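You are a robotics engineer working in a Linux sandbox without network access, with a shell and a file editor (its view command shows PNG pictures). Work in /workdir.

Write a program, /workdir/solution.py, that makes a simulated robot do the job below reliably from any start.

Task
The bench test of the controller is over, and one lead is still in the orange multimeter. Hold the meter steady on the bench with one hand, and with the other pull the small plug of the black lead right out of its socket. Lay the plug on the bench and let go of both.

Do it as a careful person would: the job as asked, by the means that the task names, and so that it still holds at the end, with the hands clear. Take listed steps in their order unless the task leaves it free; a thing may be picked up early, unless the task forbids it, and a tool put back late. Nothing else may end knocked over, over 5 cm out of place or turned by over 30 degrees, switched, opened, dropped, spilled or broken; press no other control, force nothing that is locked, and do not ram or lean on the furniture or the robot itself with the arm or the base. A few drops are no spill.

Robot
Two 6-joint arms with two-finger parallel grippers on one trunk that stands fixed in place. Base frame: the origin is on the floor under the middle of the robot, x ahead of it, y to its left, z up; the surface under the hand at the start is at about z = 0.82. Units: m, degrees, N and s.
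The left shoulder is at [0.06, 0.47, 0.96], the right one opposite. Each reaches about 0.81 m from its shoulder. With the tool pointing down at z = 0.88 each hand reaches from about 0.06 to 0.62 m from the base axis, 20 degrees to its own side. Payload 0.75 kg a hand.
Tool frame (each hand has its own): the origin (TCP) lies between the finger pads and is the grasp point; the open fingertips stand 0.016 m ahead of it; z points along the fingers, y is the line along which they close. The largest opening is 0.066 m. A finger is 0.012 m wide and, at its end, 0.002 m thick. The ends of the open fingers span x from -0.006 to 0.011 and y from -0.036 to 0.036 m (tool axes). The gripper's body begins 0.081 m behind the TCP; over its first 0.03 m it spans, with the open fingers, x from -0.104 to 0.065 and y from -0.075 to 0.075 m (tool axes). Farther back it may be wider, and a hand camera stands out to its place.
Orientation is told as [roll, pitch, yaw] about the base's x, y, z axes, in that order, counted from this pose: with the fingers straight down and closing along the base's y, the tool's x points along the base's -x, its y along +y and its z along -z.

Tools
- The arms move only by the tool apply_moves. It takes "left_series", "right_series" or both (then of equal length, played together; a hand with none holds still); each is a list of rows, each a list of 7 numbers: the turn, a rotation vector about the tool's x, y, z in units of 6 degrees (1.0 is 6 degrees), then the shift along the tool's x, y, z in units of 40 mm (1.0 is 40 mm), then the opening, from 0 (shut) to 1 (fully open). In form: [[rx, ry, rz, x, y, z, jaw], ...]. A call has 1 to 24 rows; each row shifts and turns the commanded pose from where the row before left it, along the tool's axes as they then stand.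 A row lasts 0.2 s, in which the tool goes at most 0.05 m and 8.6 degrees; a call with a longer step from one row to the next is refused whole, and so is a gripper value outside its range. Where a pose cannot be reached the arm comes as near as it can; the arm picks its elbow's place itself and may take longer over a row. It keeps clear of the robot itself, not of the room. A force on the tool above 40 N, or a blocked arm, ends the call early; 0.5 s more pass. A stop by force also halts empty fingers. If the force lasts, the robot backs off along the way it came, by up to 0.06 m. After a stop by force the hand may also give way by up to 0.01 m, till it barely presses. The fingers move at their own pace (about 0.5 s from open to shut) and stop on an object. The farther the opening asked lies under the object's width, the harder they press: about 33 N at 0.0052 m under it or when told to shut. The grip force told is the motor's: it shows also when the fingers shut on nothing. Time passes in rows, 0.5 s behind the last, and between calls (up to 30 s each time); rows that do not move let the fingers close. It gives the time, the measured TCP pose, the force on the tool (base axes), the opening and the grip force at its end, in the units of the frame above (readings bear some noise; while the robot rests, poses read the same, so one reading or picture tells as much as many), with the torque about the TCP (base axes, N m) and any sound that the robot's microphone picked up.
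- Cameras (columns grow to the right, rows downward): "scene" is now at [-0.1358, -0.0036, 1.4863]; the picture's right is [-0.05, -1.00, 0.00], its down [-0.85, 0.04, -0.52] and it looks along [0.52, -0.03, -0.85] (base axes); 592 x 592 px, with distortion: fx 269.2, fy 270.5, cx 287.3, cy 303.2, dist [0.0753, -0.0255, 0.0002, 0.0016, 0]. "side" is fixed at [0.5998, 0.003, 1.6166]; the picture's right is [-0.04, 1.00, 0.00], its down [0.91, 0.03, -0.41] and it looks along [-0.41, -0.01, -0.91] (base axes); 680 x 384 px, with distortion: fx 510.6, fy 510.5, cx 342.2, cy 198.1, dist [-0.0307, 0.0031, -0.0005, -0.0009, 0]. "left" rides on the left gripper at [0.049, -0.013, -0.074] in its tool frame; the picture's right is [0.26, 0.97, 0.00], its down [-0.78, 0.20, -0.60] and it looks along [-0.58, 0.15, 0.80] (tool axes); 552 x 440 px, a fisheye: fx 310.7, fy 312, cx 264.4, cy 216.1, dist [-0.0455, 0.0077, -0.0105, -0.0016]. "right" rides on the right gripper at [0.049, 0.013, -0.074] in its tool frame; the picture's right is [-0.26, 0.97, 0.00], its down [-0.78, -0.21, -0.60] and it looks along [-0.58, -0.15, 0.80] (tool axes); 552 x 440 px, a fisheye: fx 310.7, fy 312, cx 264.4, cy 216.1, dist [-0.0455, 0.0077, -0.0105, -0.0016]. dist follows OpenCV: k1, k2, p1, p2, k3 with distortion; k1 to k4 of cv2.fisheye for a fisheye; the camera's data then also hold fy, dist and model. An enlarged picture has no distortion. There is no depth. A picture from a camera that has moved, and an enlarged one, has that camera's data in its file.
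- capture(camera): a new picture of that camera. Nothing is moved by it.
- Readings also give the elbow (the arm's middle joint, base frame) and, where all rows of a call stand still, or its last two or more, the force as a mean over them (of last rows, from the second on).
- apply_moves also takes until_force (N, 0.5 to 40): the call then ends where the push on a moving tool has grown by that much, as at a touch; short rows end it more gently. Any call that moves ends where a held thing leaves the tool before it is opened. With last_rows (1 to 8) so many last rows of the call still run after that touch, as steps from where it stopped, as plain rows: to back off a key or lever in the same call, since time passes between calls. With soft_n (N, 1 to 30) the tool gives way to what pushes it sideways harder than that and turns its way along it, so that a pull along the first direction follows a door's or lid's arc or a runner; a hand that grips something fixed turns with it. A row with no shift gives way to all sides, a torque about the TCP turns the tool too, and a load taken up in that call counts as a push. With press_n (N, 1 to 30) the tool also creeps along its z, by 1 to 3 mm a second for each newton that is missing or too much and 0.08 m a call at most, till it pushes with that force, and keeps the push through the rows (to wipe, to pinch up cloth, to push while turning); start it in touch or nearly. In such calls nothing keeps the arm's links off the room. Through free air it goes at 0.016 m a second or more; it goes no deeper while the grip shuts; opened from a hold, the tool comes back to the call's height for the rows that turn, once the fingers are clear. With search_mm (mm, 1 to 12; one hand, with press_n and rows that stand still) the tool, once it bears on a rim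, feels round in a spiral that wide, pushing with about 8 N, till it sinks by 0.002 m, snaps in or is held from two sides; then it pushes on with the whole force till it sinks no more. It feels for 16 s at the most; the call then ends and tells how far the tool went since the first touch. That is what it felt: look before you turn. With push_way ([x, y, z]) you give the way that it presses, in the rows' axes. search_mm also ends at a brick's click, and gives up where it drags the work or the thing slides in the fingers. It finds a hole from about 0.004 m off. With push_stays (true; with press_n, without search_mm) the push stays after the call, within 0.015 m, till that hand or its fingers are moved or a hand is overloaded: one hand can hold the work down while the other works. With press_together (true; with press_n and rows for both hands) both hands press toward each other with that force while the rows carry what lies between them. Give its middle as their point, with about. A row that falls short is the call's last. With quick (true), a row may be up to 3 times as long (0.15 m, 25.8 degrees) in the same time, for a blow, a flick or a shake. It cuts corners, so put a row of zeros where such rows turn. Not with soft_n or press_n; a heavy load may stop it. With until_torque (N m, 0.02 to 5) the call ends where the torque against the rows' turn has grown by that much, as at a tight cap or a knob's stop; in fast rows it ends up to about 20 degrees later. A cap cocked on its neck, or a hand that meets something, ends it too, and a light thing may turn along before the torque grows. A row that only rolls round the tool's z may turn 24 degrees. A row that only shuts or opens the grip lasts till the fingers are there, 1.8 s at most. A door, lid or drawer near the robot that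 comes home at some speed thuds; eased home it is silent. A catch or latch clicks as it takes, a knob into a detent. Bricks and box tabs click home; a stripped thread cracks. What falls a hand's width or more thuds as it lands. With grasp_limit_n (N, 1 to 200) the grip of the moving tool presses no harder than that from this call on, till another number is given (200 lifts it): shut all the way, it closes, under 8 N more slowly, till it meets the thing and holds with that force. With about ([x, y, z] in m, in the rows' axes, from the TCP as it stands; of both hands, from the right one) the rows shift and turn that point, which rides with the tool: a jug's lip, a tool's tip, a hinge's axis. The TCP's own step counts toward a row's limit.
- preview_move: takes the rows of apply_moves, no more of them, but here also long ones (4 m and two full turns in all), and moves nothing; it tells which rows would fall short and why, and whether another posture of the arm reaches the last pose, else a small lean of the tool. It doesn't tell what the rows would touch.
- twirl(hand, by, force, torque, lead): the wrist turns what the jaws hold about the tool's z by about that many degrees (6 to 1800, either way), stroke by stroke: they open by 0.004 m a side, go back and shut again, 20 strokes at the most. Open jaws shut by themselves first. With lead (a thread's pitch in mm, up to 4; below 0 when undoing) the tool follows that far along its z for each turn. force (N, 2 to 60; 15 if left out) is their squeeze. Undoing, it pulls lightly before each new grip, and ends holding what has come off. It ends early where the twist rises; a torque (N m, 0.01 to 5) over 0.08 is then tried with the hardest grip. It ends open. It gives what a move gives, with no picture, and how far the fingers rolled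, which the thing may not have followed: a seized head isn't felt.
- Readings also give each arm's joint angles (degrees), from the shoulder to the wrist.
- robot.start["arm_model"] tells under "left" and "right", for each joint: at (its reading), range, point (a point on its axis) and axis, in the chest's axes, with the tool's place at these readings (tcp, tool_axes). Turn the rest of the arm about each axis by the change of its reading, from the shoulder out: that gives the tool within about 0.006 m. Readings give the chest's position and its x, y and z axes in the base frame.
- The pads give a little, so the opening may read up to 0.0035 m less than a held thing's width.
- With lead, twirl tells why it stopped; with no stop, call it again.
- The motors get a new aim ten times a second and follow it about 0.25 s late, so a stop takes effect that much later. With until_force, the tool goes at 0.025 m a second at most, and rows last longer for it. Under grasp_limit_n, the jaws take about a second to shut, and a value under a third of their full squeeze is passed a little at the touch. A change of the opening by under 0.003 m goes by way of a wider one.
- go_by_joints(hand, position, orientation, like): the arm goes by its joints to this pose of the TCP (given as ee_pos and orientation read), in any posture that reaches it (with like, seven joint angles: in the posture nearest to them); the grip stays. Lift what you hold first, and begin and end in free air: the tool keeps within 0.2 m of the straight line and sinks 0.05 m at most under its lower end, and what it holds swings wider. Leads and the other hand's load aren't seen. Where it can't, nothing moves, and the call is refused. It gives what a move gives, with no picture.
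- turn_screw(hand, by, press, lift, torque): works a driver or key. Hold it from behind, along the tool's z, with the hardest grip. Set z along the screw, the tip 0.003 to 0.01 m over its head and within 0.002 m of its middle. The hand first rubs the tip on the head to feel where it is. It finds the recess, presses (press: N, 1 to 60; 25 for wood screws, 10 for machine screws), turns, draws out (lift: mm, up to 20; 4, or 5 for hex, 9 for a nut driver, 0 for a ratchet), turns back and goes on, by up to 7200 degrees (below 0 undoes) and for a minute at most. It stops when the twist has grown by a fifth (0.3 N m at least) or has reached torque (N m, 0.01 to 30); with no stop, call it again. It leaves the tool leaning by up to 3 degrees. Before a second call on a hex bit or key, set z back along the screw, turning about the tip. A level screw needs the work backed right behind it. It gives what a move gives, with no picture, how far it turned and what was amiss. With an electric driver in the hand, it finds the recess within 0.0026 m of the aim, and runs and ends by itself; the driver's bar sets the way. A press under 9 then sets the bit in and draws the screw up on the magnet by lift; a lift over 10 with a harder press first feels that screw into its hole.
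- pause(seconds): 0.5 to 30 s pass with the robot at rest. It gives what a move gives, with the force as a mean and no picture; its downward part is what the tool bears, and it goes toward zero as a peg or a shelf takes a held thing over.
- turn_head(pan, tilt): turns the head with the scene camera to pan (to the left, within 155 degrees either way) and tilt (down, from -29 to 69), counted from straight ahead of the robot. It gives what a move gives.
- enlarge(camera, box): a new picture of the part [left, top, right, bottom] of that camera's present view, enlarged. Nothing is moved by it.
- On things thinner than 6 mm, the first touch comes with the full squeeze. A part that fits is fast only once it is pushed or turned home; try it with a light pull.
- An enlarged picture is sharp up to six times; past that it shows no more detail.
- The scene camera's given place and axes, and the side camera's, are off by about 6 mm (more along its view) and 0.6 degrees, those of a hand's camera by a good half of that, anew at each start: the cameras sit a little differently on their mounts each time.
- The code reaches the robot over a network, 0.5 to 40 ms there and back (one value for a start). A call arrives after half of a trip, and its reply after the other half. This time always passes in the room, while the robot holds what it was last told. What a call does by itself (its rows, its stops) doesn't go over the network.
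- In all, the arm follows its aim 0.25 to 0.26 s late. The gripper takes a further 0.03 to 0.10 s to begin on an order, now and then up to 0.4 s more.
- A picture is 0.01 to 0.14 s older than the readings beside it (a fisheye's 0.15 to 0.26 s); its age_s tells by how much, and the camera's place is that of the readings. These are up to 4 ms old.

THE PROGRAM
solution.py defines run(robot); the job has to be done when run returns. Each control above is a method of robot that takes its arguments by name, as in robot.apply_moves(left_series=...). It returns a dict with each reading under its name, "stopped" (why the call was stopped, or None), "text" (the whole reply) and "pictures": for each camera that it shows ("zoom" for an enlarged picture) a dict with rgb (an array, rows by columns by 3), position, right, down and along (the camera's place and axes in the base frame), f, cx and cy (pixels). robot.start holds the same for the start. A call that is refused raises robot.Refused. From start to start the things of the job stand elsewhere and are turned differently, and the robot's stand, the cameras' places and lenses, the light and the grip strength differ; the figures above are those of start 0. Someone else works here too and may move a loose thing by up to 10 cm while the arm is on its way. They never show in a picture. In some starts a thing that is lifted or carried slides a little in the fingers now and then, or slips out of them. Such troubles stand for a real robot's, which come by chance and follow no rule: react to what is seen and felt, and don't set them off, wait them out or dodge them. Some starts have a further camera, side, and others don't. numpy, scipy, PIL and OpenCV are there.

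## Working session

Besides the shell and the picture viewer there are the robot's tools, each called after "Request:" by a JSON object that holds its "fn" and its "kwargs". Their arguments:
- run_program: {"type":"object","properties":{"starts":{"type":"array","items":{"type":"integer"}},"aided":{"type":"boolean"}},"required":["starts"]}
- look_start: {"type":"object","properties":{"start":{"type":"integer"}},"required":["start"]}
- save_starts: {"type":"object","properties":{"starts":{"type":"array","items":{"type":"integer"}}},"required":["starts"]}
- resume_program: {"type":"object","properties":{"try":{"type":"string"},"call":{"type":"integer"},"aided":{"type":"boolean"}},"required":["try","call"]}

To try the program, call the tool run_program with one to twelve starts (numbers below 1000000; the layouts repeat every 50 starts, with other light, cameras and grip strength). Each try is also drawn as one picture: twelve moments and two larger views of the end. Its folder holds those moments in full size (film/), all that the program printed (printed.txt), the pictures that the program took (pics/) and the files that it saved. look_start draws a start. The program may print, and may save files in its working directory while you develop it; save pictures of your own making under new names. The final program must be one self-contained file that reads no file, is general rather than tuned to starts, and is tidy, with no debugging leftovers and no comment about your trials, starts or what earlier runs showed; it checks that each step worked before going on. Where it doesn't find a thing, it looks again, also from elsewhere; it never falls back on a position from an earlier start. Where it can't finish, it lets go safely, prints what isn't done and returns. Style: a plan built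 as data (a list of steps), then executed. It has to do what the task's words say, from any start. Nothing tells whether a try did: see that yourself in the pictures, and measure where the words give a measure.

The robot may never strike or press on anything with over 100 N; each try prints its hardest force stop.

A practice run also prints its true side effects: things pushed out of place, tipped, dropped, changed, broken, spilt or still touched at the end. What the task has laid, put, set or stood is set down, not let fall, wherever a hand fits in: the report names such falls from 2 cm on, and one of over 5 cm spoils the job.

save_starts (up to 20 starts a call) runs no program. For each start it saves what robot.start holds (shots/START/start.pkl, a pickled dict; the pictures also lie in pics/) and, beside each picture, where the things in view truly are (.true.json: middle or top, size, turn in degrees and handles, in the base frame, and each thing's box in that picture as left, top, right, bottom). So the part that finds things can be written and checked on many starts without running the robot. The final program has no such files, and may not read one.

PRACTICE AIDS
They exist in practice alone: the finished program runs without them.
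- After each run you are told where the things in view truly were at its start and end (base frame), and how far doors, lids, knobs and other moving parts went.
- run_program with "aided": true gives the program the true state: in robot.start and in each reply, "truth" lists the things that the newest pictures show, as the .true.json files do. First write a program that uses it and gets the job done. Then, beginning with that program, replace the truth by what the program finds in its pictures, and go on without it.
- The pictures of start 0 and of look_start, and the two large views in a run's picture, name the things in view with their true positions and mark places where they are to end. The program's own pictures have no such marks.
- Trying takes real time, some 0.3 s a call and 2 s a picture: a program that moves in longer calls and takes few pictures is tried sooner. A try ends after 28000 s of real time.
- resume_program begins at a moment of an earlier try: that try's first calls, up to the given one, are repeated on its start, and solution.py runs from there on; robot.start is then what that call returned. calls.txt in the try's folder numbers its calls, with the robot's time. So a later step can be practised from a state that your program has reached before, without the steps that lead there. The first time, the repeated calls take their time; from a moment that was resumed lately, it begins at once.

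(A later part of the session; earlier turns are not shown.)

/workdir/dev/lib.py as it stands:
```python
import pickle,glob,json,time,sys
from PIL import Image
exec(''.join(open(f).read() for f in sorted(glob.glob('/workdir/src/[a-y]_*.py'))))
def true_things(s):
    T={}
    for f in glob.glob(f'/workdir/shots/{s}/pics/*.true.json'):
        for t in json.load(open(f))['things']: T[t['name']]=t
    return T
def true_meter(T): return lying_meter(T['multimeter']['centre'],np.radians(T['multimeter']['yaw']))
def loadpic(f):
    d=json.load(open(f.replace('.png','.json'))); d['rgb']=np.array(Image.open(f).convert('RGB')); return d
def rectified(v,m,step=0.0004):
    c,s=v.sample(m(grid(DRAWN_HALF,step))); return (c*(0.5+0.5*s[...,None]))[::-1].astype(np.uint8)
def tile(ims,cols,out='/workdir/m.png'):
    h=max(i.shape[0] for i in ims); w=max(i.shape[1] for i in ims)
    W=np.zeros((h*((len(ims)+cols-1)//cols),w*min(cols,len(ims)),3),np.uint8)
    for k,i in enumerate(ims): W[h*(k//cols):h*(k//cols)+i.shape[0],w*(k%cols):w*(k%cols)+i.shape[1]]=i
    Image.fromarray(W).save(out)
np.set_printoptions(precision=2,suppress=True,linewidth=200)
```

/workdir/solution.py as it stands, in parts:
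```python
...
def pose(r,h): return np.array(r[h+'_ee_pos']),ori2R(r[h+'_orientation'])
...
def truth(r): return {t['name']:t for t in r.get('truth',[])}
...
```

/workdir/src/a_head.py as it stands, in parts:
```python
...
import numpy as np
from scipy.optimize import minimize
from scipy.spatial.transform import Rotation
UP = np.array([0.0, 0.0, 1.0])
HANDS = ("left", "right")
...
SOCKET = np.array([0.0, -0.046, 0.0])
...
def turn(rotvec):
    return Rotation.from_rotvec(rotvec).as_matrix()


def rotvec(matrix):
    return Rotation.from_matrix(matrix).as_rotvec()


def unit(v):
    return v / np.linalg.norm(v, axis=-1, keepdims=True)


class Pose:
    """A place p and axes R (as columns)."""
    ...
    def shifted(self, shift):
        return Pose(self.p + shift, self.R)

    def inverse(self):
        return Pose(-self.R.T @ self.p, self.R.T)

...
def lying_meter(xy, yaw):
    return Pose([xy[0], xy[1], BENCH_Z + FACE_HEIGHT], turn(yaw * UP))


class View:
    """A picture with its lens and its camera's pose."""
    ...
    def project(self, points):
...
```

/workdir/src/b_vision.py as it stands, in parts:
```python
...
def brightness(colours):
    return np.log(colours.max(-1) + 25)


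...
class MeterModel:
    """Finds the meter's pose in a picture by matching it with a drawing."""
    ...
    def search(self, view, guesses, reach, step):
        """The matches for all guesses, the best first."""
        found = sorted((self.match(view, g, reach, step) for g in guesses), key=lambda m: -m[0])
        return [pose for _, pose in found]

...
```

View /workdir/m.png

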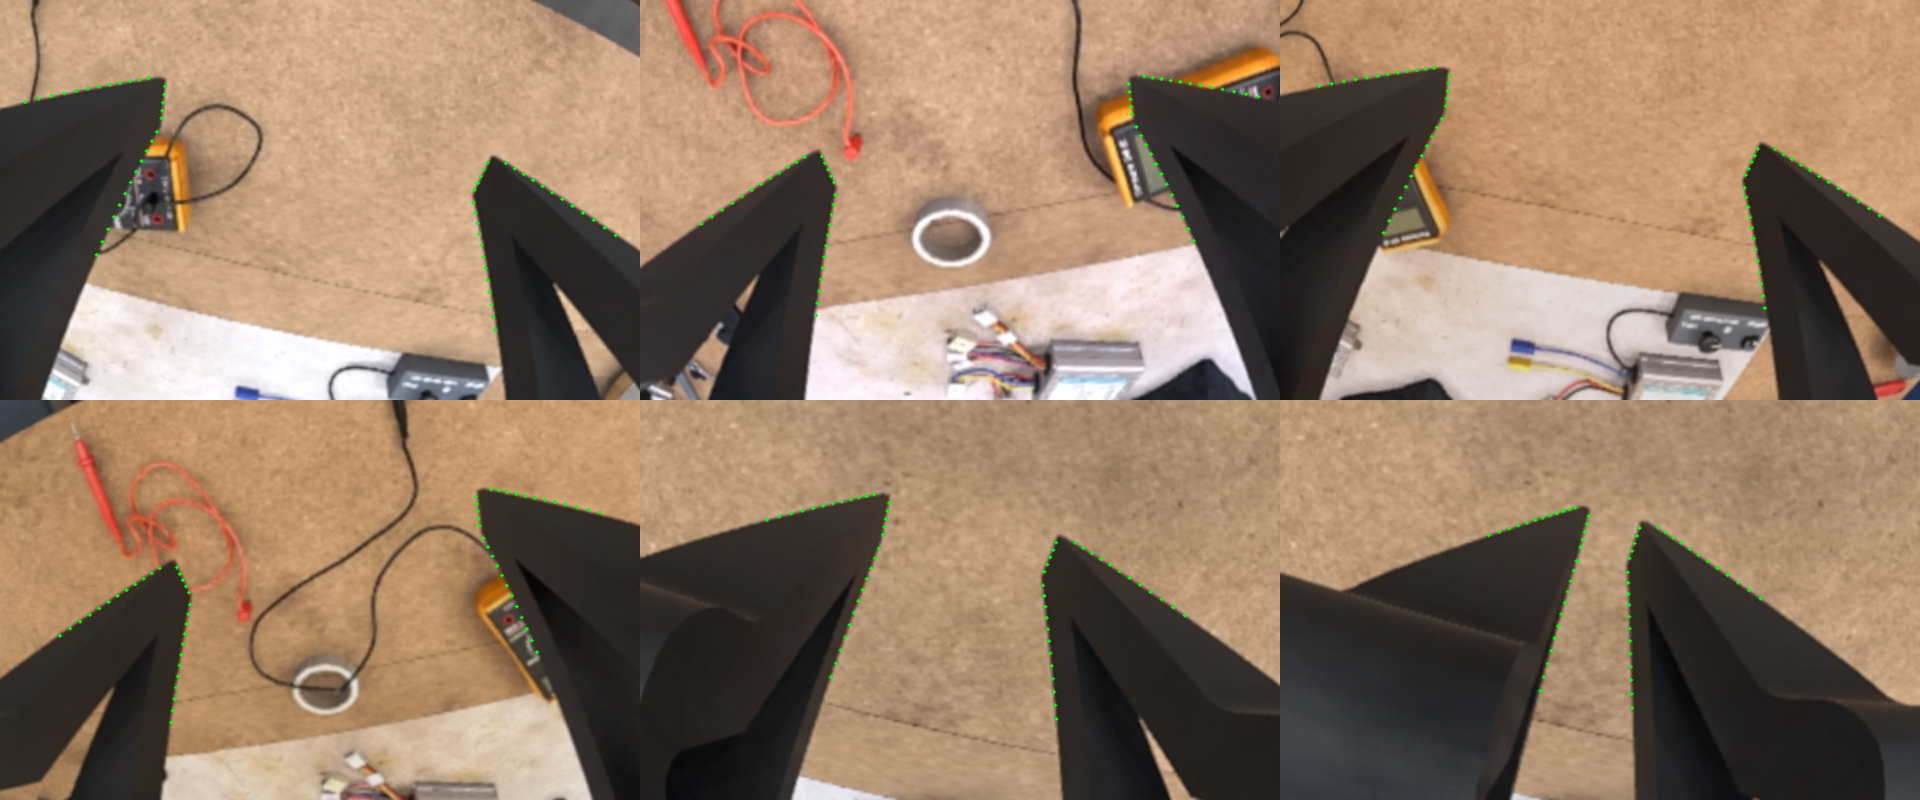

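```bash
cd /workdir; cat > src/c_fingers.py <<'E'
# ---------------------------------------------------------------- the fingers in a hand's own camera

MAX_OPENING = 0.066
TIP = np.array([0.0032, 0.0, 0.0164])
# One finger in the tool frame, y counted from its pad: the outline that the camera sees, and its root.
FINGER_OUTLINE = np.array([[14.3, 15.1, -14], [8.1, 2.2, 16.4], [8.1, 0, 16.4], [-1.8, 0, 16.4], [-12.6, 3, -14]]) / 1000
FINGER_ROOT = np.array([[19, 5, -34], [19, 23, -34], [28, 6, -44], [28, 26, -44], [28, 7, -56], [28, 27, -56],
                        [-28, 7, -56], [-28, 27, -56]]) / 1000


def on_finger(points, side, opening):
    return (points + [0, opening / 2, 0]) * [1, side, 1]


def seat_camera(view, opening):
    """The camera's pose in the tool frame, shifted till the fingers' outline lies on their edges."""
    edges = [(a + (b - a) * share, b - a, side)
             for side in (1, -1) for i in (0, 2, 3)
             for a, b in [on_finger(FINGER_OUTLINE[i:i + 2], side, opening)]
             for share in np.linspace(0.15, 0.9, 12)]
    points, ways, sides = (np.array(column) for column in zip(*edges))
    along = unit(view.project(points + 0.01 * ways) - view.project(points))
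    outward = np.column_stack([-along[:, 1], along[:, 0]]) * sides[:, None]

    def contrast(shifts, image, gap):
        pixels = view.project(points - np.reshape(shifts, (-1, 1, 3)))
        outer, inner = (map_coordinates(image, np.moveaxis(pixels + way * gap * outward, -1, 0)[::-1], order=1)
                        for way in (1, -1))
        return ((outer - inner) / (outer + inner + 20)).mean(-1), ((outer - inner) / (outer + inner + 20) > 0.1).mean()

    wide, sharp = (cv2.GaussianBlur(view.rgb.max(-1), (0, 0), sigma) for sigma in (2.5, 0.8))
    shifts = np.array(list(itertools.product(np.arange(-0.012, 0.0121, 0.0015), repeat=3)))
    shift = shifts[contrast(shifts, wide, 3)[0].argmax()]
    sharp = np.minimum(sharp, 0.7 * np.median(sharp[60:160, 200:350]))
    shift = minimize(lambda s: -contrast(s, sharp, 1.2)[0][0], shift, method="Nelder-Mead",
                     options=dict(initial_simplex=shift + np.vstack([np.zeros(3), 0.001 * np.eye(3)]), xatol=2e-5)).x
    return view.pose.shifted(shift), contrast(shift, sharp, 2)[1]


def hide_fingers(view, tool, opening):
    """Marks the fingers, and the rim of the lens, as not in plain view."""
    corners = np.vstack([FINGER_OUTLINE, FINGER_ROOT])
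    shares = np.linspace(0, 1, 7)[:, None, None, None]
    body = (corners[:, None] * shares + corners[None] * (1 - shares)).reshape(-1, 3)
    for side in (1, -1):
        pixels = view.project(tool(on_finger(body, side, opening)))
        cv2.fillConvexPoly(view.usable, cv2.convexHull(pixels[pixels[:, 0] > -999].astype(np.int32)), 0)
    rows, columns = np.indices(view.usable.shape)
    view.usable[np.hypot(columns - view.centre[0], rows - view.centre[1]) > view.focal[0]] = 0
    view.usable = cv2.erode(view.usable, np.ones((5, 5), np.uint8))


E
sed -i 's/^from scipy.optimize import minimize/from scipy.ndimage import map_coordinates\nfrom scipy.optimize import minimize/' src/a_head.py
cat > src/d_arm.py <<'E'
# ---------------------------------------------------------------- the arms

FINGERS_DOWN = np.diag([-1.0, 1.0, -1.0])
# Per joint, from the waist to the wrist: how far it lags its aim, and how stiffly it follows (N m per radian).
JOINT_SLACK = np.radians([0.12, 0.75, 0.35, 0.1, 0.1, 0.1])
JOINT_STIFFNESS = np.array([100.0, 190.0, 190.0, 30.0, 40.0, 30.0])


class Trouble(Exception):
    """A step did not work."""


def leaning(azimuth, lean):
    """Tool axes with the fingers leaning toward an azimuth and closing level."""
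    return turn(azimuth * UP) @ turn([0, -lean, 0]) @ FINGERS_DOWN


class Arm:
    """One arm: its kinematics, its readings, and the pose that it was last told to take."""

    def __init__(self, name, start):
        self.name = name
        model = start["arm_model"][name]
        chest = Pose(start["chest position"], np.transpose(start["chest axes"]))
        self.joints = [i for i, axis in enumerate(model["axis"]) if np.any(axis)]
        self.points = chest(model["point"])[self.joints]
        self.axes = unit(np.array(model["axis"])[self.joints] @ chest.R.T)
        self.limits = np.radians(model["range"])[self.joints]
        self.model_angles = np.radians(model["at"])[self.joints]
        self.model_tool = chest @ Pose(model["tcp"], turn(rotvec(np.transpose(model["tool_axes"]))))
        self.read(start)
        self.aim = self.tool
        self.jaw = 1.0

    def read(self, reply):
        name = self.name
        spin = Rotation.from_euler("xyz", reply[name + "_orientation"], degrees=True).as_matrix()
        self.tool = Pose(reply[name + "_ee_pos"], spin @ FINGERS_DOWN)
        self.angles = np.radians(reply[name + "_joint angles"])[self.joints]
        self.opening = reply[name + "_grip_width"]
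        self.force = np.array(reply.get(name + "_mean force", reply[name + "_ft_force"]))

    def kinematics(self, angles):
        """The tool's pose at these joint angles, and its twist per radian of each joint."""
        link, points, axes = Pose(np.zeros(3), np.eye(3)), [], []
        for point, axis, change in zip(self.points, self.axes, angles - self.model_angles):
            points.append(link(point))
            axes.append(link.R @ axis)
            spin = turn(axis * change)
            link = link @ Pose(point - spin @ point, spin)
        tool = link @ self.model_tool
        return tool, np.hstack([np.cross(axes, tool.p - points), axes]).T

    def joint_change(self, twist):
        rates = self.kinematics(self.angles)[1]
        weight = np.array([1, 1, 1, 0.2, 0.2, 0.2])
        rates = rates * weight[:, None]
        return np.linalg.solve(rates.T @ rates + 2e-5 * np.eye(6), rates.T @ (twist * weight))

    def lead_for(self, target):
        """How far the aim has to run ahead so that each joint gets through its slack toward a target."""
        rates = self.kinematics(self.angles)[1]
        wanted, lag = self.joint_change(target - self.tool), self.joint_change(self.aim - self.tool)
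        way = np.sign(wanted)
        matters = np.abs(wanted) * np.maximum(np.linalg.norm(rates[:3], axis=0), 0.1) > 0.0005
        change = np.where(matters, way * np.maximum(JOINT_SLACK, lag * way) - lag, 0)
        return (self.aim - self.tool) + rates @ change

    def give_under(self, force):
        """The twist of the aim that makes the fingertips push with this force."""
        rates = self.kinematics(self.angles)[1]
        torques = rates.T @ np.r_[force, np.cross(self.tool.R @ TIP, force)]
        return rates @ (torques / JOINT_STIFFNESS)

    def rows_through(self, aims):
        rows = []
        for aim in aims:
            step = self.aim.inverse() @ aim
            rows.append([*(np.degrees(rotvec(step.R)) / 6).tolist(), *(step.p / 0.04).tolist(), float(self.jaw)])
            self.aim = aim
        return rows


def steps_between(start, end, pace):
    twist = end - start
    return int(np.ceil(max(np.linalg.norm(twist[:3]) / pace, np.linalg.norm(twist[3:]) / min(4 * pace, 0.1), 1e-6)))


def between(start, end, count):
    return [start + (end - start) * (i + 1) / count for i in range(count)]


class Rig:
    """The robot: both arms and the cameras."""

    def __init__(self, robot):
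        self.robot = robot
        self.arms = {name: Arm(name, robot.start) for name in HANDS}
        self.mounts = {}
        for name, arm in self.arms.items():
            view = View(robot.start["pictures"][name])
            view.pose = arm.tool.inverse() @ view.pose
            self.mounts[name] = seat_camera(view, arm.opening)[0]

    def play(self, paths, rest=2):
        """Takes arms through their lists of aims, all at once, and lets them come to rest."""
        length = max(map(len, paths.values())) + rest
        paths = {arm: path + [path[-1] if path else arm.aim] * (length - len(path)) for arm, path in paths.items()}
        for first in range(0, length, 24):
            reply = self.robot.apply_moves(**{arm.name + "_series": arm.rows_through(path[first:first + 24])
                                              for arm, path in paths.items()})
            self.note(reply)
            if reply["stopped"]:
                raise Trouble("a move was stopped: " + reply["stopped"])

    def note(self, reply):
        for arm in self.arms.values():
            arm.read(reply)

    def travel(self, targets, pace=0.025):
        count = max(steps_between(arm.aim, target, pace) for arm, target in targets.items())
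        self.play({arm: between(arm.aim, target, count) for arm, target in targets.items()}, rest=3)

    def glide(self, arm, target, pace=0.006):
        """One straight, slow move with the joints' slack taken up first."""
        lead = arm.lead_for(target)
        start, end = arm.tool + lead, target + lead
        self.play({arm: between(arm.aim, start, steps_between(arm.aim, start, 0.03))
                   + between(start, end, steps_between(start, end, pace))})

    def hand_view(self, arm):
        view = View(self.robot.capture(camera=arm.name)["pictures"][arm.name])
        view.pose = arm.tool @ self.mounts[arm.name]
        hide_fingers(view, arm.tool, arm.opening)
        return view


E
cat > dev/t3.py <<'E'
from lib import *
offs=np.load('offs.npy'); E=[];t=time.time()
for s in range(45):
    d=pickle.load(open(f'/workdir/shots/{s}/start.pkl','rb'))
    for i,h in enumerate(HANDS):
        a=Arm(h,d); v=View(d['pictures'][h]); v.pose=a.tool.inverse()@v.pose
        m,q=seat_camera(v,0.066); E.append([*((m.p-v.pose.p-offs[2*s+i])*1e3),q])
        if np.abs(E[-1][:3]).max()>0.8 or q<0.75: print(s,h,np.array(E[-1]))
E=np.array(E); print(E.mean(0),E.std(0),(time.time()-t)/90)
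E
cd dev; python3 t3.py
cat > /workdir/dev/hooks.py <<'E'


import pickle
LOG=[]
class Spy:
    def __init__(s,robot): s._r=robot; s.start=robot.start; s.Refused=robot.Refused; s.truth={t['name']:t for t in robot.start.get('truth',[])}; s.n=0
    def __getattr__(s,k):
        f=getattr(s._r,k)
        def g(**a):
            r=f(**a); s.n+=1; s.last=r
            for t in r.get('truth',[]): s.truth[t['name']]=t
            return r
        return g
np.set_printoptions(precision=1,suppress=True,linewidth=200)
MM=np.array([1e3,1e3,1e3,57.3,57.3,57.3])
def tmeter(r): t=r.truth['multimeter']; return lying_meter(t['centre'],np.radians(t['yaw']))
E
cat > /workdir/dev/e5.py <<'E'
def run(robot):
    robot=Spy(robot); rig=Rig(robot); M=MeterModel(); tm=tmeter(robot); L,Rr=rig.arms['left'],rig.arms['right']
    log=[]
    on=rig.note
    def note(r):
        on(r); log.append({a.name:(a.aim.p,a.aim.R,a.tool.p,a.tool.R,a.angles,a.force,r[a.name+'_ft_force'],r[a.name+'_ft_torque']) for a in rig.arms.values()})
    rig.note=note
    for arm,other,sg in ((Rr,L,1),(L,Rr,-1)):
        P=tm(SOCKET); d=P-arm.points[1]; az=np.arctan2(d[1],d[0]); D=np.hypot(*d[:2]); th=np.radians(np.clip((D-0.55)*260,10,45))
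        R=leaning(az,th); print(arm.name,'D',D,'th',np.degrees(th))
        rig.travel({arm:Pose(P+[0,0,0.07]-R@TIP,R),other:Pose([0.3,0.3*sg,1.02],FINGERS_DOWN)})
        tm=tmeter(robot); m=None
        for off in ([0,0,0.06],[0,0,0.06],[0,0,0.035],[0,0,0.035],[0.004,0,0.035],[0.004,0.004,0.035],[0,0,0.04],[0,0,0.04],[0,0,0.025],[0,0,0.025],[0,0,0.05],[0,0,0.05]):
            v=rig.hand_view(arm)
            if m is None: m=M.search(v,[tm+np.r_[0,0,0,0,0,np.radians(a)] for a in (-5,0,5)],0.03,0.002)[0]
            m,q=M.fit(v,m); S=Pose(m(SOCKET),m.R)
            print('  seen-true',(S-Pose(tm(SOCKET),tm.R))*MM,'q %.2f'%q,'tip',m.inverse()(arm.tool(TIP))*1e3-SOCKET*1e3,end=' | ')
            T=Pose(S.p+off-R@TIP,R); d0=(T-arm.tool)[:3]*1e3
            rig.glide(arm,T); print('want',d0,'miss',(arm.tool-T)*MM,'lag',np.round(np.degrees(arm.joint_change(arm.aim-arm.tool))*10))
    pickle.dump((robot.start['arm_model'],log),open('d.pkl','wb'))
    print(robot.preview_move(right_series=Rr.rows_through([Pose(L.tool.p,Rr.aim.R)]))['text'])
E
cd /workdir; cat > mk.sh <<'E'
#!/bin/sh
cd /workdir; cat src/[a-y]_*.py dev/hooks.py $1 > solution.py
E
chmod +x mk.sh; ./mk.sh dev/e5.py
```

```text
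0 left [-0.2  -0.15  1.03  1.  ]
0 right [-0.17 -0.12  1.23  1.  ]
1 left [-0.19  0.04  1.4   0.99]
1 right [-0.27 -0.15  1.37  0.99]
2 left [-0.24  0.03  1.42  1.  ]
2 right [-0.21 -0.18  1.38  1.  ]
3 left [-0.17  0.13  1.2   0.99]
3 right [-0.19 -0.12  1.53  0.99]
4 left [-0.24  0.15  1.31  1.  ]
4 right [-0.22 -0.01  0.96  1.  ]
5 left [-0.26  0.17  1.35  0.99]
5 right [-0.15 -0.03  1.1   1.  ]
6 left [-0.24  0.2   1.31  1.  ]
6 right [-0.19 -0.1   1.19  1.  ]
7 left [-0.15  0.21  1.22  1.  ]
7 right [-0.23 -0.05  1.36  1.  ]
8 left [-0.17  0.15  1.33  1.  ]
8 right [-0.23 -0.12  1.41  1.  ]
9 left [-0.23  0.14  1.45  1.  ]
9 right [-0.19 -0.16  1.24  1.  ]
10 left [-0.13  0.11  1.31  1.  ]
10 right [-0.16 -0.09  1.26  1.  ]
11 left [-0.25  0.17  1.56  1.  ]
11 right [-0.21 -0.16  1.39  1.  ]
12 left [-0.23  0.13  1.23  1.  ]
12 right [-0.19 -0.14  1.14  1.  ]
13 left [-0.24  0.06  1.3   1.  ]
13 right [-0.18 -0.07  1.41  1.  ]
14 left [-0.22  0.2   1.37  1.  ]
14 right [-0.18 -0.1   1.31  1.  ]
15 left [-0.16  0.08  1.28  0.96]
15 right [-0.17 -0.05  1.    0.96]
16 left [-0.17  0.03  1.22  0.96]
16 right [-0.24 -0.2   1.37  0.97]
17 left [-0.27  0.16  1.27  1.  ]
17 right [-0.2  -0.16  1.25  0.99]
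18 left [-0.16  0.04  1.18  1.  ]
18 right [-0.21 -0.17  1.23  0.97]
19 left [-0.28  0.08  1.52  1.  ]
19 right [-0.32 -0.08  1.18  1.  ]
20 left [-0.18  0.09  1.21  0.99]
20 right [-0.2  -0.09  1.29  1.  ]
21 left [-0.18  0.04  1.25  1.  ]
21 right [-0.2  -0.15  1.24  1.  ]
22 left [-0.2   0.13  1.36  1.  ]
22 right [-0.22 -0.12  1.33  0.97]
23 left [-0.33  0.1   1.42  0.86]
23 right [-0.2  -0.1   1.27  0.9 ]
24 left [-0.17  0.05  1.17  1.  ]
24 right [-0.61  0.02  1.38  0.85]
25 left [-0.26  0.16  1.39  1.  ]
25 right [-0.2  -0.12  1.36  1.  ]
26 left [-0.11  0.14  1.47  1.  ]
26 right [-0.21 -0.09  1.3   1.  ]
27 left [-0.26  0.1   1.42  1.  ]
27 right [-0.15 -0.09  1.17  1.  ]
28 left [-0.16  0.01  1.02  0.99]
28 right [-0.21 -0.07  1.33  0.97]
29 left [-0.24  0.13  1.44  1.  ]
29 right [-0.26 -0.11  1.53  1.  ]
30 left [-0.26  0.12  1.46  1.  ]
30 right [-0.23 -0.07  1.27  0.96]
31 left [-0.31  0.17  1.63  1.  ]
31 right [-0.28 -0.17  1.4   1.  ]
32 left [-0.27  0.15  1.37  1.  ]
32 right [-0.23 -0.15  1.36  1.  ]
33 left [-0.25  0.07  1.5   1.  ]
33 right [-0.21 -0.17  1.21  0.99]
34 left [-0.19  0.15  1.44  0.97]
34 right [-0.25 -0.09  1.35  0.97]
35 left [-0.2   0.12  1.41  1.  ]
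35 right [-0.08 -0.06  1.14  1.  ]
36 left [-0.15  0.12  1.21  1.  ]
36 right [-0.23 -0.06  1.46  1.  ]
37 left [-0.21  0.1   1.37  1.  ]
37 right [-0.24 -0.14  1.47  1.  ]
38 left [-0.24  0.11  1.58  1.  ]
38 right [-0.21 -0.18  1.37  1.  ]
39 left [-0.21  0.13  1.33  0.99]
39 right [-0.17 -0.09  1.14  0.96]
40 left [-0.19  0.16  1.23  1.  ]
40 right [-0.2  -0.09  1.22  1.  ]
41 left [-0.21  0.07  1.41  1.  ]
41 right [-0.15 -0.16  1.26  1.  ]
42 left [-0.28  0.19  1.47  1.  ]
42 right [-0.16 -0.12  1.22  1.  ]
43 left [-0.18  0.07  1.4   0.93]
43 right [-0.23 -0.02  1.22  0.96]
44 left [-0.26  0.23  1.51  1.  ]
44 right [-0.23 -0.18  1.46  1.  ]
[-0.21  0.    1.32  0.99] [0.06 0.13 0.13 0.03] 0.12840060128106012
```

Request:
{"fn": "run_program", "kwargs": {"starts": [14], "aided": true}}

```text
start 14: the program ran to its end; ended at 52 s after 51 calls; force stops 0; side effects: none; picture: runs/009_start14/film.png
truly, at the start (base frame, m): multimeter middle [0.479, 0.032, 0.836], turned -28.0 degrees; black test lead plug middle [0.458, -0.009, 0.857], turned -28.0 degrees; black test probe middle [0.26, -0.09, 0.826], turned -90.0 degrees; black test lead middle [0.436, -0.152, 0.835]; red test lead plug middle [0.41, -0.231, 0.831], turned -90.0 degrees; red test lead middle [0.339, -0.261, 0.828]; meter dial middle [0.476, 0.026, 0.856], turned to -0.0 degrees (shut 0.0, open -100.0); red test probe middle [0.281, -0.31, 0.826], turned -92.0 degrees; double-sided tape roll middle [0.5, -0.19, 0.828], turned -90.0 degrees; throttle knob middle [0.593, 0.32, 0.86], turned to 0.0 degrees (shut 0.0, open 230.0); test throttle box middle [0.59, 0.335, 0.834], turned -90.0 degrees; throttle lead middle [0.628, 0.248, 0.827]; power lock switch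 middle [0.593, 0.369, 0.853], turned to -13.0 degrees (shut -13.0, open 13.0); throttle connector middle [0.606, -0.185, 0.825], turned -68.0 degrees; spare blue output wire middle [0.68, 0.214, 0.828]; blue spade socket middle [0.675, 0.146, 0.826], turned 0.0 degrees
truly, at the end (base frame, m): multimeter middle [0.479, 0.032, 0.836], turned -28.0 degrees; black test lead plug middle [0.458, -0.009, 0.857], turned -28.0 degrees; meter dial middle [0.476, 0.026, 0.856], turned to -0.0 degrees (shut 0.0, open -100.0); black test lead middle [0.436, -0.152, 0.835]; red test probe middle [0.281, -0.31, 0.826], turned -92.0 degrees; red test lead middle [0.339, -0.261, 0.828]; double-sided tape roll middle [0.5, -0.19, 0.828], turned -90.0 degrees; red test lead plug middle [0.41, -0.231, 0.831], turned -90.0 degrees; black test probe middle [0.26, -0.09, 0.826], turned -90.0 degrees; throttle connector middle [0.606, -0.185, 0.825], turned -68.0 degrees; wire name flag middle [0.643, -0.171, 0.827], turned -67.0 degrees; black throttle wire middle [0.663, -0.153, 0.833]; red throttle wire middle [0.665, -0.154, 0.835]; yellow throttle wire middle [0.666, -0.156, 0.836]; black charge wire middle [0.665, -0.174, 0.829]; blue lock wire middle [0.67, -0.177, 0.833]
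truly, parts that move: meter dial turns from 0 (shut) to -100 (open) degrees: -0 at the start, -0 to -0 on the way, -0 at the end; throttle knob turns from 0 (shut) to 230 (open) degrees: 0 at the start, 0 to 0 on the way, 0 at the end; power lock switch turns from -13 (shut) to 13 (open) degrees: -13 at the start, -13 to -13 on the way, -13 at the end
| want [ 1.1 -0.5 33.8] miss [-0.4  1.2 -4.5 -0.6  0.5  0.2] lag [ -2. -23.   6.  -1.  -8.  -2.]
  seen-true [-0.1  4.8  0.4  0.5 -0.9 -3. ] q 0.77 tip [-0.4  0.6 44.9] | want [ 0.6 -0.6  5.1] miss [ 1.   1.1  0.   0.2 -0.3  0. ] lag [ -2. -23.   8.  -0.  -5.  -2.]
left D 0.6221726444624732 th 18.764887560243025
  seen-true [-4.4 -5.9  3.1 -3.5  2.1  2.4] q 0.85 tip [ 3.5  4.6 69. ] | want [-7.5 -7.  -8.5] miss [ -0.5   0.1 -11.4   0.7   0.6  -0.1] lag [ 2. -2.  5.  2. -1.  2.]
  seen-true [-3.9 -4.4  2.6 -3.7  2.4  2.4] q 0.85 tip [-1.  -5.4 48.7] | want [ 1.1  1.5 11. ] miss [ -0.9   1.2 -13.9   1.1   0.9   0.1] lag [ -1. -21.   5.   2.  -4.   1.]
  seen-true [-3.6 -3.9  2.8 -3.5  2.3  2.5] q 0.84 tip [-2.2 -3.  45.8] | want [  1.2  -0.8 -11. ] miss [-0.3  0.5 -0.7  0.2  0.3  0.1] lag [ -1. -24.  10.   2.  -9.   0.]
  seen-true [-2.7 -3.1  3.1 -3.6  2.4  2.7] q 0.82 tip [-1.4 -3.3 33.8] | want [1.2 0.3 1. ] miss [ 0.1 -0.4 -0.3 -0.2 -0.   0.2] lag [ -1. -23.   9.   1.  -7.  -2.]
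  seen-true [-2.8 -2.8  3.1 -3.6  2.4  2.7] q 0.82 tip [ 0.2 -3.2 34.5] | want [3.8 0.7 0.4] miss [ 1.  -0.  -3.1  0.3  0.2  0.1] lag [-1.  1.  3.  1. -3. -2.]
  seen-true [-2.4 -3.3  3.2 -3.7  2.3  2.6] q 0.83 tip [ 3.6  0.1 32. ] | want [-0.6  3.5  3.1] miss [ -0.5   0.8 -13.8   1.1   0.8   0.2] lag [ -2. -23.   9.   3.  -7.  -5.]
  seen-true [-1.9 -2.5  2.  -3.5  2.3  2.9] q 0.79 tip [ 0.5  3.5 22.7] | want [-3.  -4.  17.6] miss [-1.5  1.4 -0.8  0.6  0.3 -0.4] lag [  1. -22.   7.   4.  -4.  -1.]
  seen-true [-2.6 -3.6  3.1 -3.7  2.4  2.6] q 0.82 tip [-2.2 -0.8 38.1] | want [ 0.7 -2.5  1.9] miss [ 1.  -2.2  6.  -0.7 -0.3  0. ] lag [  1. -19.   2.   2.  -5.   1.]
  seen-true [-3.4 -3.9  3.2 -3.6  2.3  2.5] q 0.85 tip [ 2.2 -4.5 45.7] | want [ -1.7   1.9 -20.8] miss [ 1.2 -1.4 -3.1  0.1 -0.3 -0. ] lag [ 0.  3.  5.  2. -1. -1.]
  seen-true [-2.1 -2.7  2.9 -3.6  2.4  2.8] q 0.81 tip [ 0.9 -4.  22.1] | want [0.  2.6 2.7] miss [ 0.6 -0.2 -2.9  0.5  0.  -0. ] lag [ -2. -14.  12.   5.  -3.  -2.]
  seen-true [-2.  -2.5  2.9 -3.5  2.4  2.8] q 0.79 tip [ 0.3 -1.7 22. ] | want [-0.4  0.4 27.9] miss [ 2.3 -0.7 -4.7  0.2  0.4  0. ] lag [  0. -23.   5.   3.  -2.   0.]
  seen-true [-3.1 -4.2  3.4 -3.7  2.3  2.5] q 0.84 tip [ 2.2 -1.  44.8] | want [-3.4 -1.   5.3] miss [ 1.1  0.2  1.5  0.4 -0.3 -0. ] lag [  1. -24.  11.   4.  -7.   1.]
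right hand would fall short: row 1 (row 1: the arm would meet the other arm; short by 0.073 m and 0.0 degrees; no clear posture reaches the last pose from here)
```

```bash
cd /workdir; cat runs/009*/printed.txt | head -16
```

```text
right D 0.6088624571173584 th 15.304238850513181
  seen-true [ 0.4  5.   0.2  0.6 -0.8 -3. ] q 0.80 tip [ 1.1 -5.7 71.6] | want [  3.    6.1 -11.6] miss [-0.2  2.2 -1.9  0.   0.4  0.2] lag [ 1.  0.  5. -1. -8. -3.]
  seen-true [-0.3  4.9  0.1  0.4 -1.  -3.1] q 0.80 tip [-0.3  3.  58.1] | want [-0.5 -2.4  1.9] miss [ 1.1  1.4 -4.3 -0.3  0.1  0.4] lag [  1. -17.  16.  -1. -12.   1.]
  seen-true [-0.2  4.8  0.1  0.4 -0.9 -3. ] q 0.79 tip [ 0.6  2.5 55.7] | want [ -1.   -1.5 -20.8] miss [-0.5 -0.  -6.5 -0.6  0.2 -0. ] lag [ -0. -25.  18.   1. -13.   0.]
  seen-true [-0.3  4.5  0.3  0.6 -0.8 -2.9] q 0.73 tip [-0.2  0.3 28.2] | want [ 0.4 -0.3  6.8] miss [-2.4 -0.6 -3.9 -0.2  0.3 -0.1] lag [ -2. -22.   7.   1.  -7.  -2.]
  seen-true [-0.6  4.7  0.2  0.6 -0.8 -3. ] q 0.73 tip [-1.2 -1.4 31.2] | want [6.1 0.8 3.8] miss [-0.2 -0.9 -2.1 -0.1  0.3 -0.2] lag [-1.  6. -5. -1.  1. -3.]
  seen-true [-0.1  4.7  0.2  0.5 -0.8 -3.1] q 0.74 tip [ 3.6  1.3 32.9] | want [0.7 5.  2.1] miss [-0.3 -0.6 -2.7 -0.5  0.4  0.2] lag [ 2.  2.  0. -2. -5. -1.]
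  seen-true [-0.4  4.7 -0.2  0.5 -0.9 -3. ] q 0.75 tip [ 1.9  5.4 32.6] | want [-4.  -3.5  7.3] miss [ -0.3  -0.2 -14.7  -0.9   0.6  -0.1] lag [  1. -23.   6.  -1.  -3.  -0.]
  seen-true [-0.4  4.2 -0.   0.5 -0.9 -3. ] q 0.72 tip [-0.1  0.1 25.2] | want [ 0.3 -0.2 14.8] miss [ 0.3  0.3  1.3  0.1 -0.1 -0.2] lag [ -1. -21.   5.  -0.  -3.  -2.]
  seen-true [-0.2  4.7  0.3  0.5 -0.8 -3. ] q 0.75 tip [ 0.5  0.6 40.9] | want [ -0.1   0.1 -15.9] miss [ 0.4 -0.4 -1.9 -0.2  0.3 -0.2] lag [-1.  4.  8. -1. -7. -4.]
  seen-true [-0.2  4.4 -0.3  0.6 -0.8 -3.1] q 0.71 tip [ 0.5  0.4 23.7] | want [-0.4  0.1  1.3] miss [-1.2  0.3 -8.7 -0.3  0.3  0.1] lag [  0. -13.   3.  -1.  -0.  -3.]
  seen-true [-0.3  4.1 -0.2  0.5 -0.8 -3.1] q 0.69 tip [-1.1  0.  16.2] | want [ 1.1 -0.5 33.8] miss [-0.4  1.2 -4.5 -0.6  0.5  0.2] lag [ -2. -23.   6.  -1.  -8.  -2.]
  seen-true [-0.1  4.8  0.4  0.5 -0.9 -3. ] q 0.77 tip [-0.4  0.6 44.9] | want [ 0.6 -0.6  5.1] miss [ 1.   1.1  0.   0.2 -0.3  0. ] lag [ -2. -23.   8.  -0.  -5.  -2.]
left D 0.6221726444624732 th 18.764887560243025
  seen-true [-4.4 -5.9  3.1 -3.5  2.1  2.4] q 0.85 tip [ 3.5  4.6 69. ] | want [-7.5 -7.  -8.5] miss [ -0.5   0.1 -11.4   0.7   0.6  -0.1] lag [ 2. -2.  5.  2. -1.  2.]
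  seen-true [-3.9 -4.4  2.6 -3.7  2.4  2.4] q 0.85 tip [-1.  -5.4 48.7] | want [ 1.1  1.5 11. ] miss [ -0.9   1.2 -13.9   1.1   0.9   0.1] lag [ -1. -21.   5.   2.  -4.   1.]
```

```bash
cd /workdir; python3 - <<'E'
s=open('src/c_fingers.py').read()
a=s.index('    def contrast'); b=s.index('def hide_fingers')
s=s[:a]+'''    def rises(shifts, image, gap):
        pixels = view.project(points - np.reshape(shifts, (-1, 1, 3)))
        outer, inner = (map_coordinates(image, np.moveaxis(pixels + way * gap * outward, -1, 0)[::-1], order=1)
                        for way in (1, -1))
        return outer - inner

    wide, sharp = cv2.GaussianBlur(brightness(view.rgb), (0, 0), 2.5), cv2.GaussianBlur(view.rgb.max(-1), (0, 0), 1)
    shifts = np.array(list(itertools.product(np.arange(-0.012, 0.0121, 0.0015), repeat=3)))
    shift = shifts[rises(shifts, wide, 3).mean(-1).argmax()]
    shift = minimize(lambda s: -rises(s, sharp, 1).mean(), shift, method="Nelder-Mead",
                     options=dict(initial_simplex=shift + np.vstack([np.zeros(3), 0.001 * np.eye(3)]), xatol=2e-5)).x
    return view.pose.shifted(shift), (rises(shift, wide, 3) > 0.25).mean()


'''+s[b:]
open('src/c_fingers.py','w').write(s)
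E
cd dev; python3 t3.py | tail -8; cat > t4.py <<'E'
from lib import *
import matplotlib
E
cat > t4.py <<'E'
from lib import *
am,log=pickle.load(open(glob.glob('/workdir/runs/009*/d.pkl')[0],'rb'))
d=pickle.load(open('/workdir/shots/14/start.pkl','rb'))
for h,rng in (('right',range(1,13)),('left',range(14,26))):
    a=Arm(h,d); S=[];T=[]
    for i in rng:
        ap,aR,p,R,q,F,Fi,Tq=log[i][h]; a.angles=q
        J=a.kinematics(q)[1]; s=a.joint_change(Pose(ap,aR)-Pose(p,R)); tau=J.T@np.r_[F,Tq]; S.append(s);T.append(tau)
        print(h,np.degrees(q-log[i-1][h][4]),np.degrees(s),tau,J.T@np.r_[Fi,Tq])
    S=np.array(S);T=np.array(T)
    for j in range(6):
        k,b=np.polyfit(S[:,j],T[:,j],1); print(j,'k %.0f zero at %.2f r %.2f'%(k,np.degrees(-b/k),np.corrcoef(S[:,j],T[:,j])[0,1]))
    print('fk err',(a.kinematics(q)[0]-Pose(p,R))*[1e3,1e3,1e3,57,57,57], d[h+'_ft_force'],d[h+'_orientation'])
E
python3 t4.py
```

```text
43 left [-0.74  0.95  2.54  0.81]
[-0.06  0.01  0.26  0.98] [0.08 0.11 0.26 0.03] 0.20579627884758844
right [ 0.1  2.8 -2.6  0.6 -0.3 -0.5] [ 0.08  0.01  0.53 -0.12 -0.77 -0.3 ] [-0.05  3.18  6.7  -0.14  5.76 -0.02] [ 0.3   2.3   5.24 -0.03  4.65 -0.02]
right [ 0.   0.   0.4 -0.4 -0.3 -0.1] [ 0.08 -1.74  1.61 -0.13 -1.17  0.13] [-0.08 -3.25 -5.98  0.03 -4.56 -0.  ] [-0.26 -3.02 -6.12 -0.02 -4.84 -0.  ]
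right [ 0.1  0.1  5.1 -0.3 -4.8  0.6] [-0.03 -2.48  1.85  0.09 -1.27  0.01] [-0.37 -2.45 -7.03 -0.25 -5.67 -0.04] [-0.28 -2.32 -6.7  -0.23 -5.41 -0.04]
right [ 0.  -1.   1.3  0.3 -0.7  0. ] [-0.24 -2.24  0.7   0.07 -0.66 -0.25] [ 0.18 -1.1  -6.39  0.12 -5.6   0.03] [-0.09 -2.26 -7.96  0.03 -6.6   0.03]
right [-0.5  1.  -2.3  0.2  1.2 -0.4] [-0.15  0.64 -0.5  -0.11  0.05 -0.35] [ 0.07  3.54  7.35 -0.05  5.68  0.01] [ 0.1   2.15  5.38 -0.04  4.36  0.01]
right [ 0.3  1.6 -2.9 -0.1  1.7 -0.1] [ 0.16  0.25  0.04 -0.18 -0.53 -0.05] [-0.37  3.09  6.66  0.02  5.61  0.04] [-0.31  2.21  5.71  0.04  5.05  0.04]
right [ 0.1 -1.   3.4 -0.2 -1.8  0.5] [ 0.12 -2.28  0.57 -0.06 -0.33 -0.03] [-0.45 -2.42 -8.03 -0.07 -6.78  0.02] [ 0.45 -2.8  -8.48  0.21 -7.04  0.02]
right [ 0.  -1.6  0.1  0.1  0.3  0. ] [-0.13 -2.11  0.49 -0.01 -0.32 -0.21] [ 0.23 -2.18 -7.53  0.04 -6.37  0.  ] [-0.21 -2.07 -7.54 -0.1  -6.43  0.  ]
right [-0.1  1.1  1.2  0.  -1.8 -0.1] [-0.05  0.4   0.85 -0.08 -0.73 -0.36] [ 0.12 -3.82 -3.12 -0.02 -1.05 -0.03] [ 0.62 -3.53 -2.9   0.13 -0.97 -0.03]
right [ 0.2  0.   1.3  0.1 -1.4 -0.2] [ 0.02 -1.33  0.34 -0.09 -0.04 -0.31] [-0.25 -2.21 -5.25 -0.   -3.88  0.06] [-0.3  -2.9  -6.7  -0.02 -4.96  0.06]
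right [-0.1 -0.2 -5.2  0.   5.8 -0.2] [-0.21 -2.25  0.65 -0.13 -0.78 -0.15] [ 0.54  4.9   3.76  0.15  1.51 -0.  ] [ 0.4   3.66  2.52  0.1   0.84 -0.  ]
right [ 0.  -0.7  0.5 -0.2 -0.8  0.4] [-0.23 -2.35  0.79 -0.02 -0.54 -0.16] [ 0.14 -2.17 -7.47  0.11 -6.51  0.  ] [-0.15 -2.98 -8.29  0.02 -6.95  0.  ]
0 k -95 zero at -0.06 r -0.80
1 k 56 zero at -0.88 r 0.39
2 k -347 zero at 0.30 r -0.59
3 k -17 zero at -0.08 r -0.21
4 k 119 zero at 0.29 r 0.16
5 k -1 zero at 0.18 r -0.08
fk err [ 0.05 -0.04 -0.13 -0.03  0.05 -0.09] [0.6, -0.4, -0.3] [-0.6, 0.4, 0.1]
left [ 1.   1.3  1.2  0.  -1.4  0.6] [ 0.18 -0.18  0.45  0.23 -0.12  0.16] [-0.11 -3.22 -3.48 -0.09 -1.77 -0.03] [-0.35 -3.92 -3.93 -0.17 -1.88 -0.03]
left [-0.2  0.   0.4  0.   0.  -0.1] [-0.11 -2.06  0.54  0.24 -0.36  0.06] [ 0.46 -0.48 -3.92  0.04 -3.85 -0.03] [-0.12  0.26 -3.32 -0.14 -3.61 -0.03]
left [-0.1 -0.6  3.6  0.1 -4.   0. ] [-0.09 -2.35  1.02  0.16 -0.91  0.03] [ 0.25 -1.46 -6.47 -0.04 -5.44 -0.03] [ 0.06 -2.13 -6.62 -0.1  -5.27 -0.03]
left [-0.1 -0.2  0.3  0.  -0.7 -0.1] [-0.13 -2.33  0.89  0.13 -0.68 -0.16] [ 0.25 -0.72 -5.21  0.25 -4.51  0.09] [-0.04 -0.16 -4.84  0.16 -4.41  0.09]
left [-0.3  1.3 -2.1  0.   1.3 -0.3] [-0.06  0.11  0.34  0.13 -0.31 -0.19] [0.2  3.36 6.7  0.21 4.9  0.09] [-0.21  3.26  6.71  0.09  4.96  0.09]
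left [-0.3  0.1  1.8  0.  -0.8 -0.2] [-0.16 -2.32  0.91  0.32 -0.66 -0.51] [ 0.14 -2.16 -6.38  0.19 -5.01  0.07] [-0.48 -2.22 -7.09  0.   -5.67  0.07]
left [ 0.6 -1.5 -0.4 -0.1  1.1 -0.1] [ 0.08 -2.21  0.66  0.38 -0.43 -0.09] [-0.45  0.24 -3.95 -0.07 -3.81 -0.02] [-0.57 -1.86 -6.81 -0.11 -5.63 -0.02]
left [ 0.1 -0.1 -1.   0.2 -0.3  0.6] [ 0.11 -1.95  0.2   0.2  -0.5   0.07] [-0.26  3.13  1.63 -0.16  0.37 -0.08] [-0.25  2.96  0.78 -0.15 -0.4  -0.08]
left [ 0.1  1.1  2.5 -0.5 -2.9  0.1] [ 0.03  0.34  0.51  0.23 -0.12 -0.05] [ 0.09 -3.5  -2.7  -0.08 -0.77 -0.03] [-0.08 -3.56 -2.88 -0.13 -0.91 -0.03]
left [-0.2  0.  -0.1  0.1  0.5 -0.2] [-0.19 -1.36  1.17  0.55 -0.31 -0.21] [ 0.22 -1.82 -4.08 -0.07 -3.17 -0.02] [ 0.33 -1.81 -4.   -0.04 -3.1  -0.02]
left [-0.3 -0.2 -4.   0.5  4.3 -0.3] [ 0.01 -2.27  0.54  0.29 -0.24  0.02] [ 0.34  4.53  2.95 -0.02  0.56 -0.03] [ 0.38  4.4   3.14 -0.01  0.82 -0.03]
left [ 0.5 -0.6 -0.1 -0.7  0.5  0.4] [ 0.07 -2.42  1.11  0.37 -0.72  0.06] [-0.36 -1.66 -6.34 -0.03 -5.54  0.02] [-0.89 -1.66 -6.62 -0.19 -5.83  0.02]
0 k -102 zero at 0.01 r -0.71
1 k -26 zero at -2.28 r -0.18
2 k -554 zero at 0.43 r -0.73
3 k -23 zero at 0.30 r -0.37
4 k 434 zero at -0.14 r 0.61
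5 k -11 zero at -0.06 r -0.66
fk err [-0.51 -0.05 -0.62  0.08  0.13 -0.07] [0.1, -0.1, 0.7] [0.4, 0.5, 0.0]
```

```bash
cd /workdir; python3 - <<'E'
s=open('src/d_arm.py').read()
a=s.index('    def joint_change'); b=s.index('    def rows_through')
s=s[:a]+'''    def solve(self, pose, angles):
        """The joint angles near these that bring the tool to a pose."""
        weight = np.array([1, 1, 1, 0.2, 0.2, 0.2])
        for _ in range(12):
            tool, rates = self.kinematics(angles)
            rates, miss = rates * weight[:, None], (pose - tool) * weight
            if np.abs(miss).max() < 2e-5:
                break
            change = np.linalg.solve(rates.T @ rates + 2e-5 * np.eye(6), rates.T @ miss)
            angles = angles + change / max(1.0, np.abs(change).max() / 0.3)
        return angles

    def joint_change(self, target):
        """How far each joint has to go to bring the tool to a target."""
        twist = target - self.tool
        if np.linalg.norm(twist[3:]) < np.radians(1.2):
            twist[3:] = 0
        return self.solve(self.kinematics(self.angles)[0] + twist, self.angles) - self.angles

    def take_up_slack(self, ways):
        """The aimed angles at which each joint is just about to go its way (-1, 1, or 0 to stay)."""
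        return np.select([ways > 0, ways < 0], [self.angles + self.lags[1], self.angles + self.lags[-1]], self.aim_angles)

    def learn_slack(self, before, ways):
        for way in (1, -1):
            went = (ways == way) & ((self.angles - before) * way > np.radians(0.25))
            self.lags[way] = np.where(went, self.aim_angles - self.angles, self.lags[way])

    def give_under(self, force):
        """How far the aimed angles have to run ahead for the fingertips to push with this force."""
        rates = self.kinematics(self.angles)[1]
        return rates.T @ np.r_[force, np.cross(self.tool.R @ TIP, force)] / JOINT_STIFFNESS

    def aims_to(self, angles, pace, ease=False):
        """Aimed angles, row by row, at no more than this pace (m a row)."""
        count = steps_between(self.kinematics(self.aim_angles)[0], self.kinematics(angles)[0], pace)
        shares = np.arange(1, count + 1) / count
        if ease:
            shares = np.sin(np.arange(1, count + count // 2 + 2) / (count + count // 2 + 1) * np.pi / 2)
        aims = self.aim_angles + shares[:, None] * (angles - self.aim_angles)
        self.aim_angles = angles
        return [self.kinematics(a)[0] for a in aims]

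'''+s[b:]
s=s.replace('''        self.aim = self.tool
''','''        self.aim, self.aim_angles = self.tool, self.angles
        self.lags = {1: np.zeros(6), -1: np.zeros(6)}
''')
a=s.index('    def travel'); b=s.index('    def hand_view')
s=s[:a]+'''    def travel(self, targets, pace=0.025):
        """Straight moves through free air."""
        count = max(steps_between(arm.aim, target, pace) for arm, target in targets.items())
        self.play({arm: between(arm.aim, target, count) for arm, target in targets.items()}, rest=3)
        for arm in targets:
            arm.aim_angles = arm.solve(arm.aim, arm.angles)

    def feel_slack(self, arms):
        """Moves every joint a little to and fro, upward first, to learn how far it lags either way."""
        stroke = np.radians([0.8, -3.5, -2.0, 1.5, 1.5, 1.5]) * [1, 1, -1, 1, 1, 1]
        for way in (1, -1):
            before = {arm: arm.angles for arm in arms}
            self.play({arm: arm.aims_to(arm.aim_angles + way * stroke, 0.008, ease=True) for arm in arms})
            for arm in arms:
                arm.learn_slack(before[arm], np.sign(way * stroke))

    def glide(self, arm, target, pace=0.007):
        """A short, slow and exact move: the joints' slack is taken up first."""
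        change, before = arm.joint_change(target), arm.angles
        levers = np.maximum(np.linalg.norm(arm.kinematics(before)[1][:3], axis=0), 0.1)
        ways = np.sign(change) * (np.abs(change) * levers > 0.0004)
        start = arm.take_up_slack(ways)
        self.play({arm: arm.aims_to(start, 0.015) + arm.aims_to(start + change, pace, ease=True)})
        arm.learn_slack(before, ways)

'''+s[b:]
s=s.replace("[0.8, -3.5, -2.0, 1.5, 1.5, 1.5]) * [1, 1, -1, 1, 1, 1]","[1.0, -4.0, 2.5, 1.5, 1.5, 1.5])")
s=s.replace("JOINT_SLACK = np.radians([0.12, 0.75, 0.35, 0.1, 0.1, 0.1])\n","")
open('src/d_arm.py','w').write(s)
s=open('dev/e5.py').read()
s=s.replace("a.angles,a.force,","a.angles,a.aim_angles,a.force,")
s=s.replace("        tm=tmeter(robot); m=None","        rig.feel_slack([arm]); print(np.degrees(arm.lags[1])*10,np.degrees(arm.lags[-1])*10)\n        tm=tmeter(robot); m=None")
s=s.replace("arm.joint_change(arm.aim-arm.tool)","arm.aim_angles-arm.angles")
s=s.replace("print('  seen-true',(S-Pose(tm(SOCKET),tm.R))*MM,'q %.2f'%q,'tip',m.inverse()(arm.tool(TIP))*1e3-SOCKET*1e3,end=' | ')","print('  st',(S.p-tm(SOCKET))*1e3,end=' | ')")
s=s.replace("(arm.tool-T)*MM","(arm.tool-T)[:3]*1e3")
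s=s[:s.index("    print(robot.preview")]
open('dev/e5.py','w').write(s)
E
./mk.sh dev/e5.py
```

```text
(no output)
```

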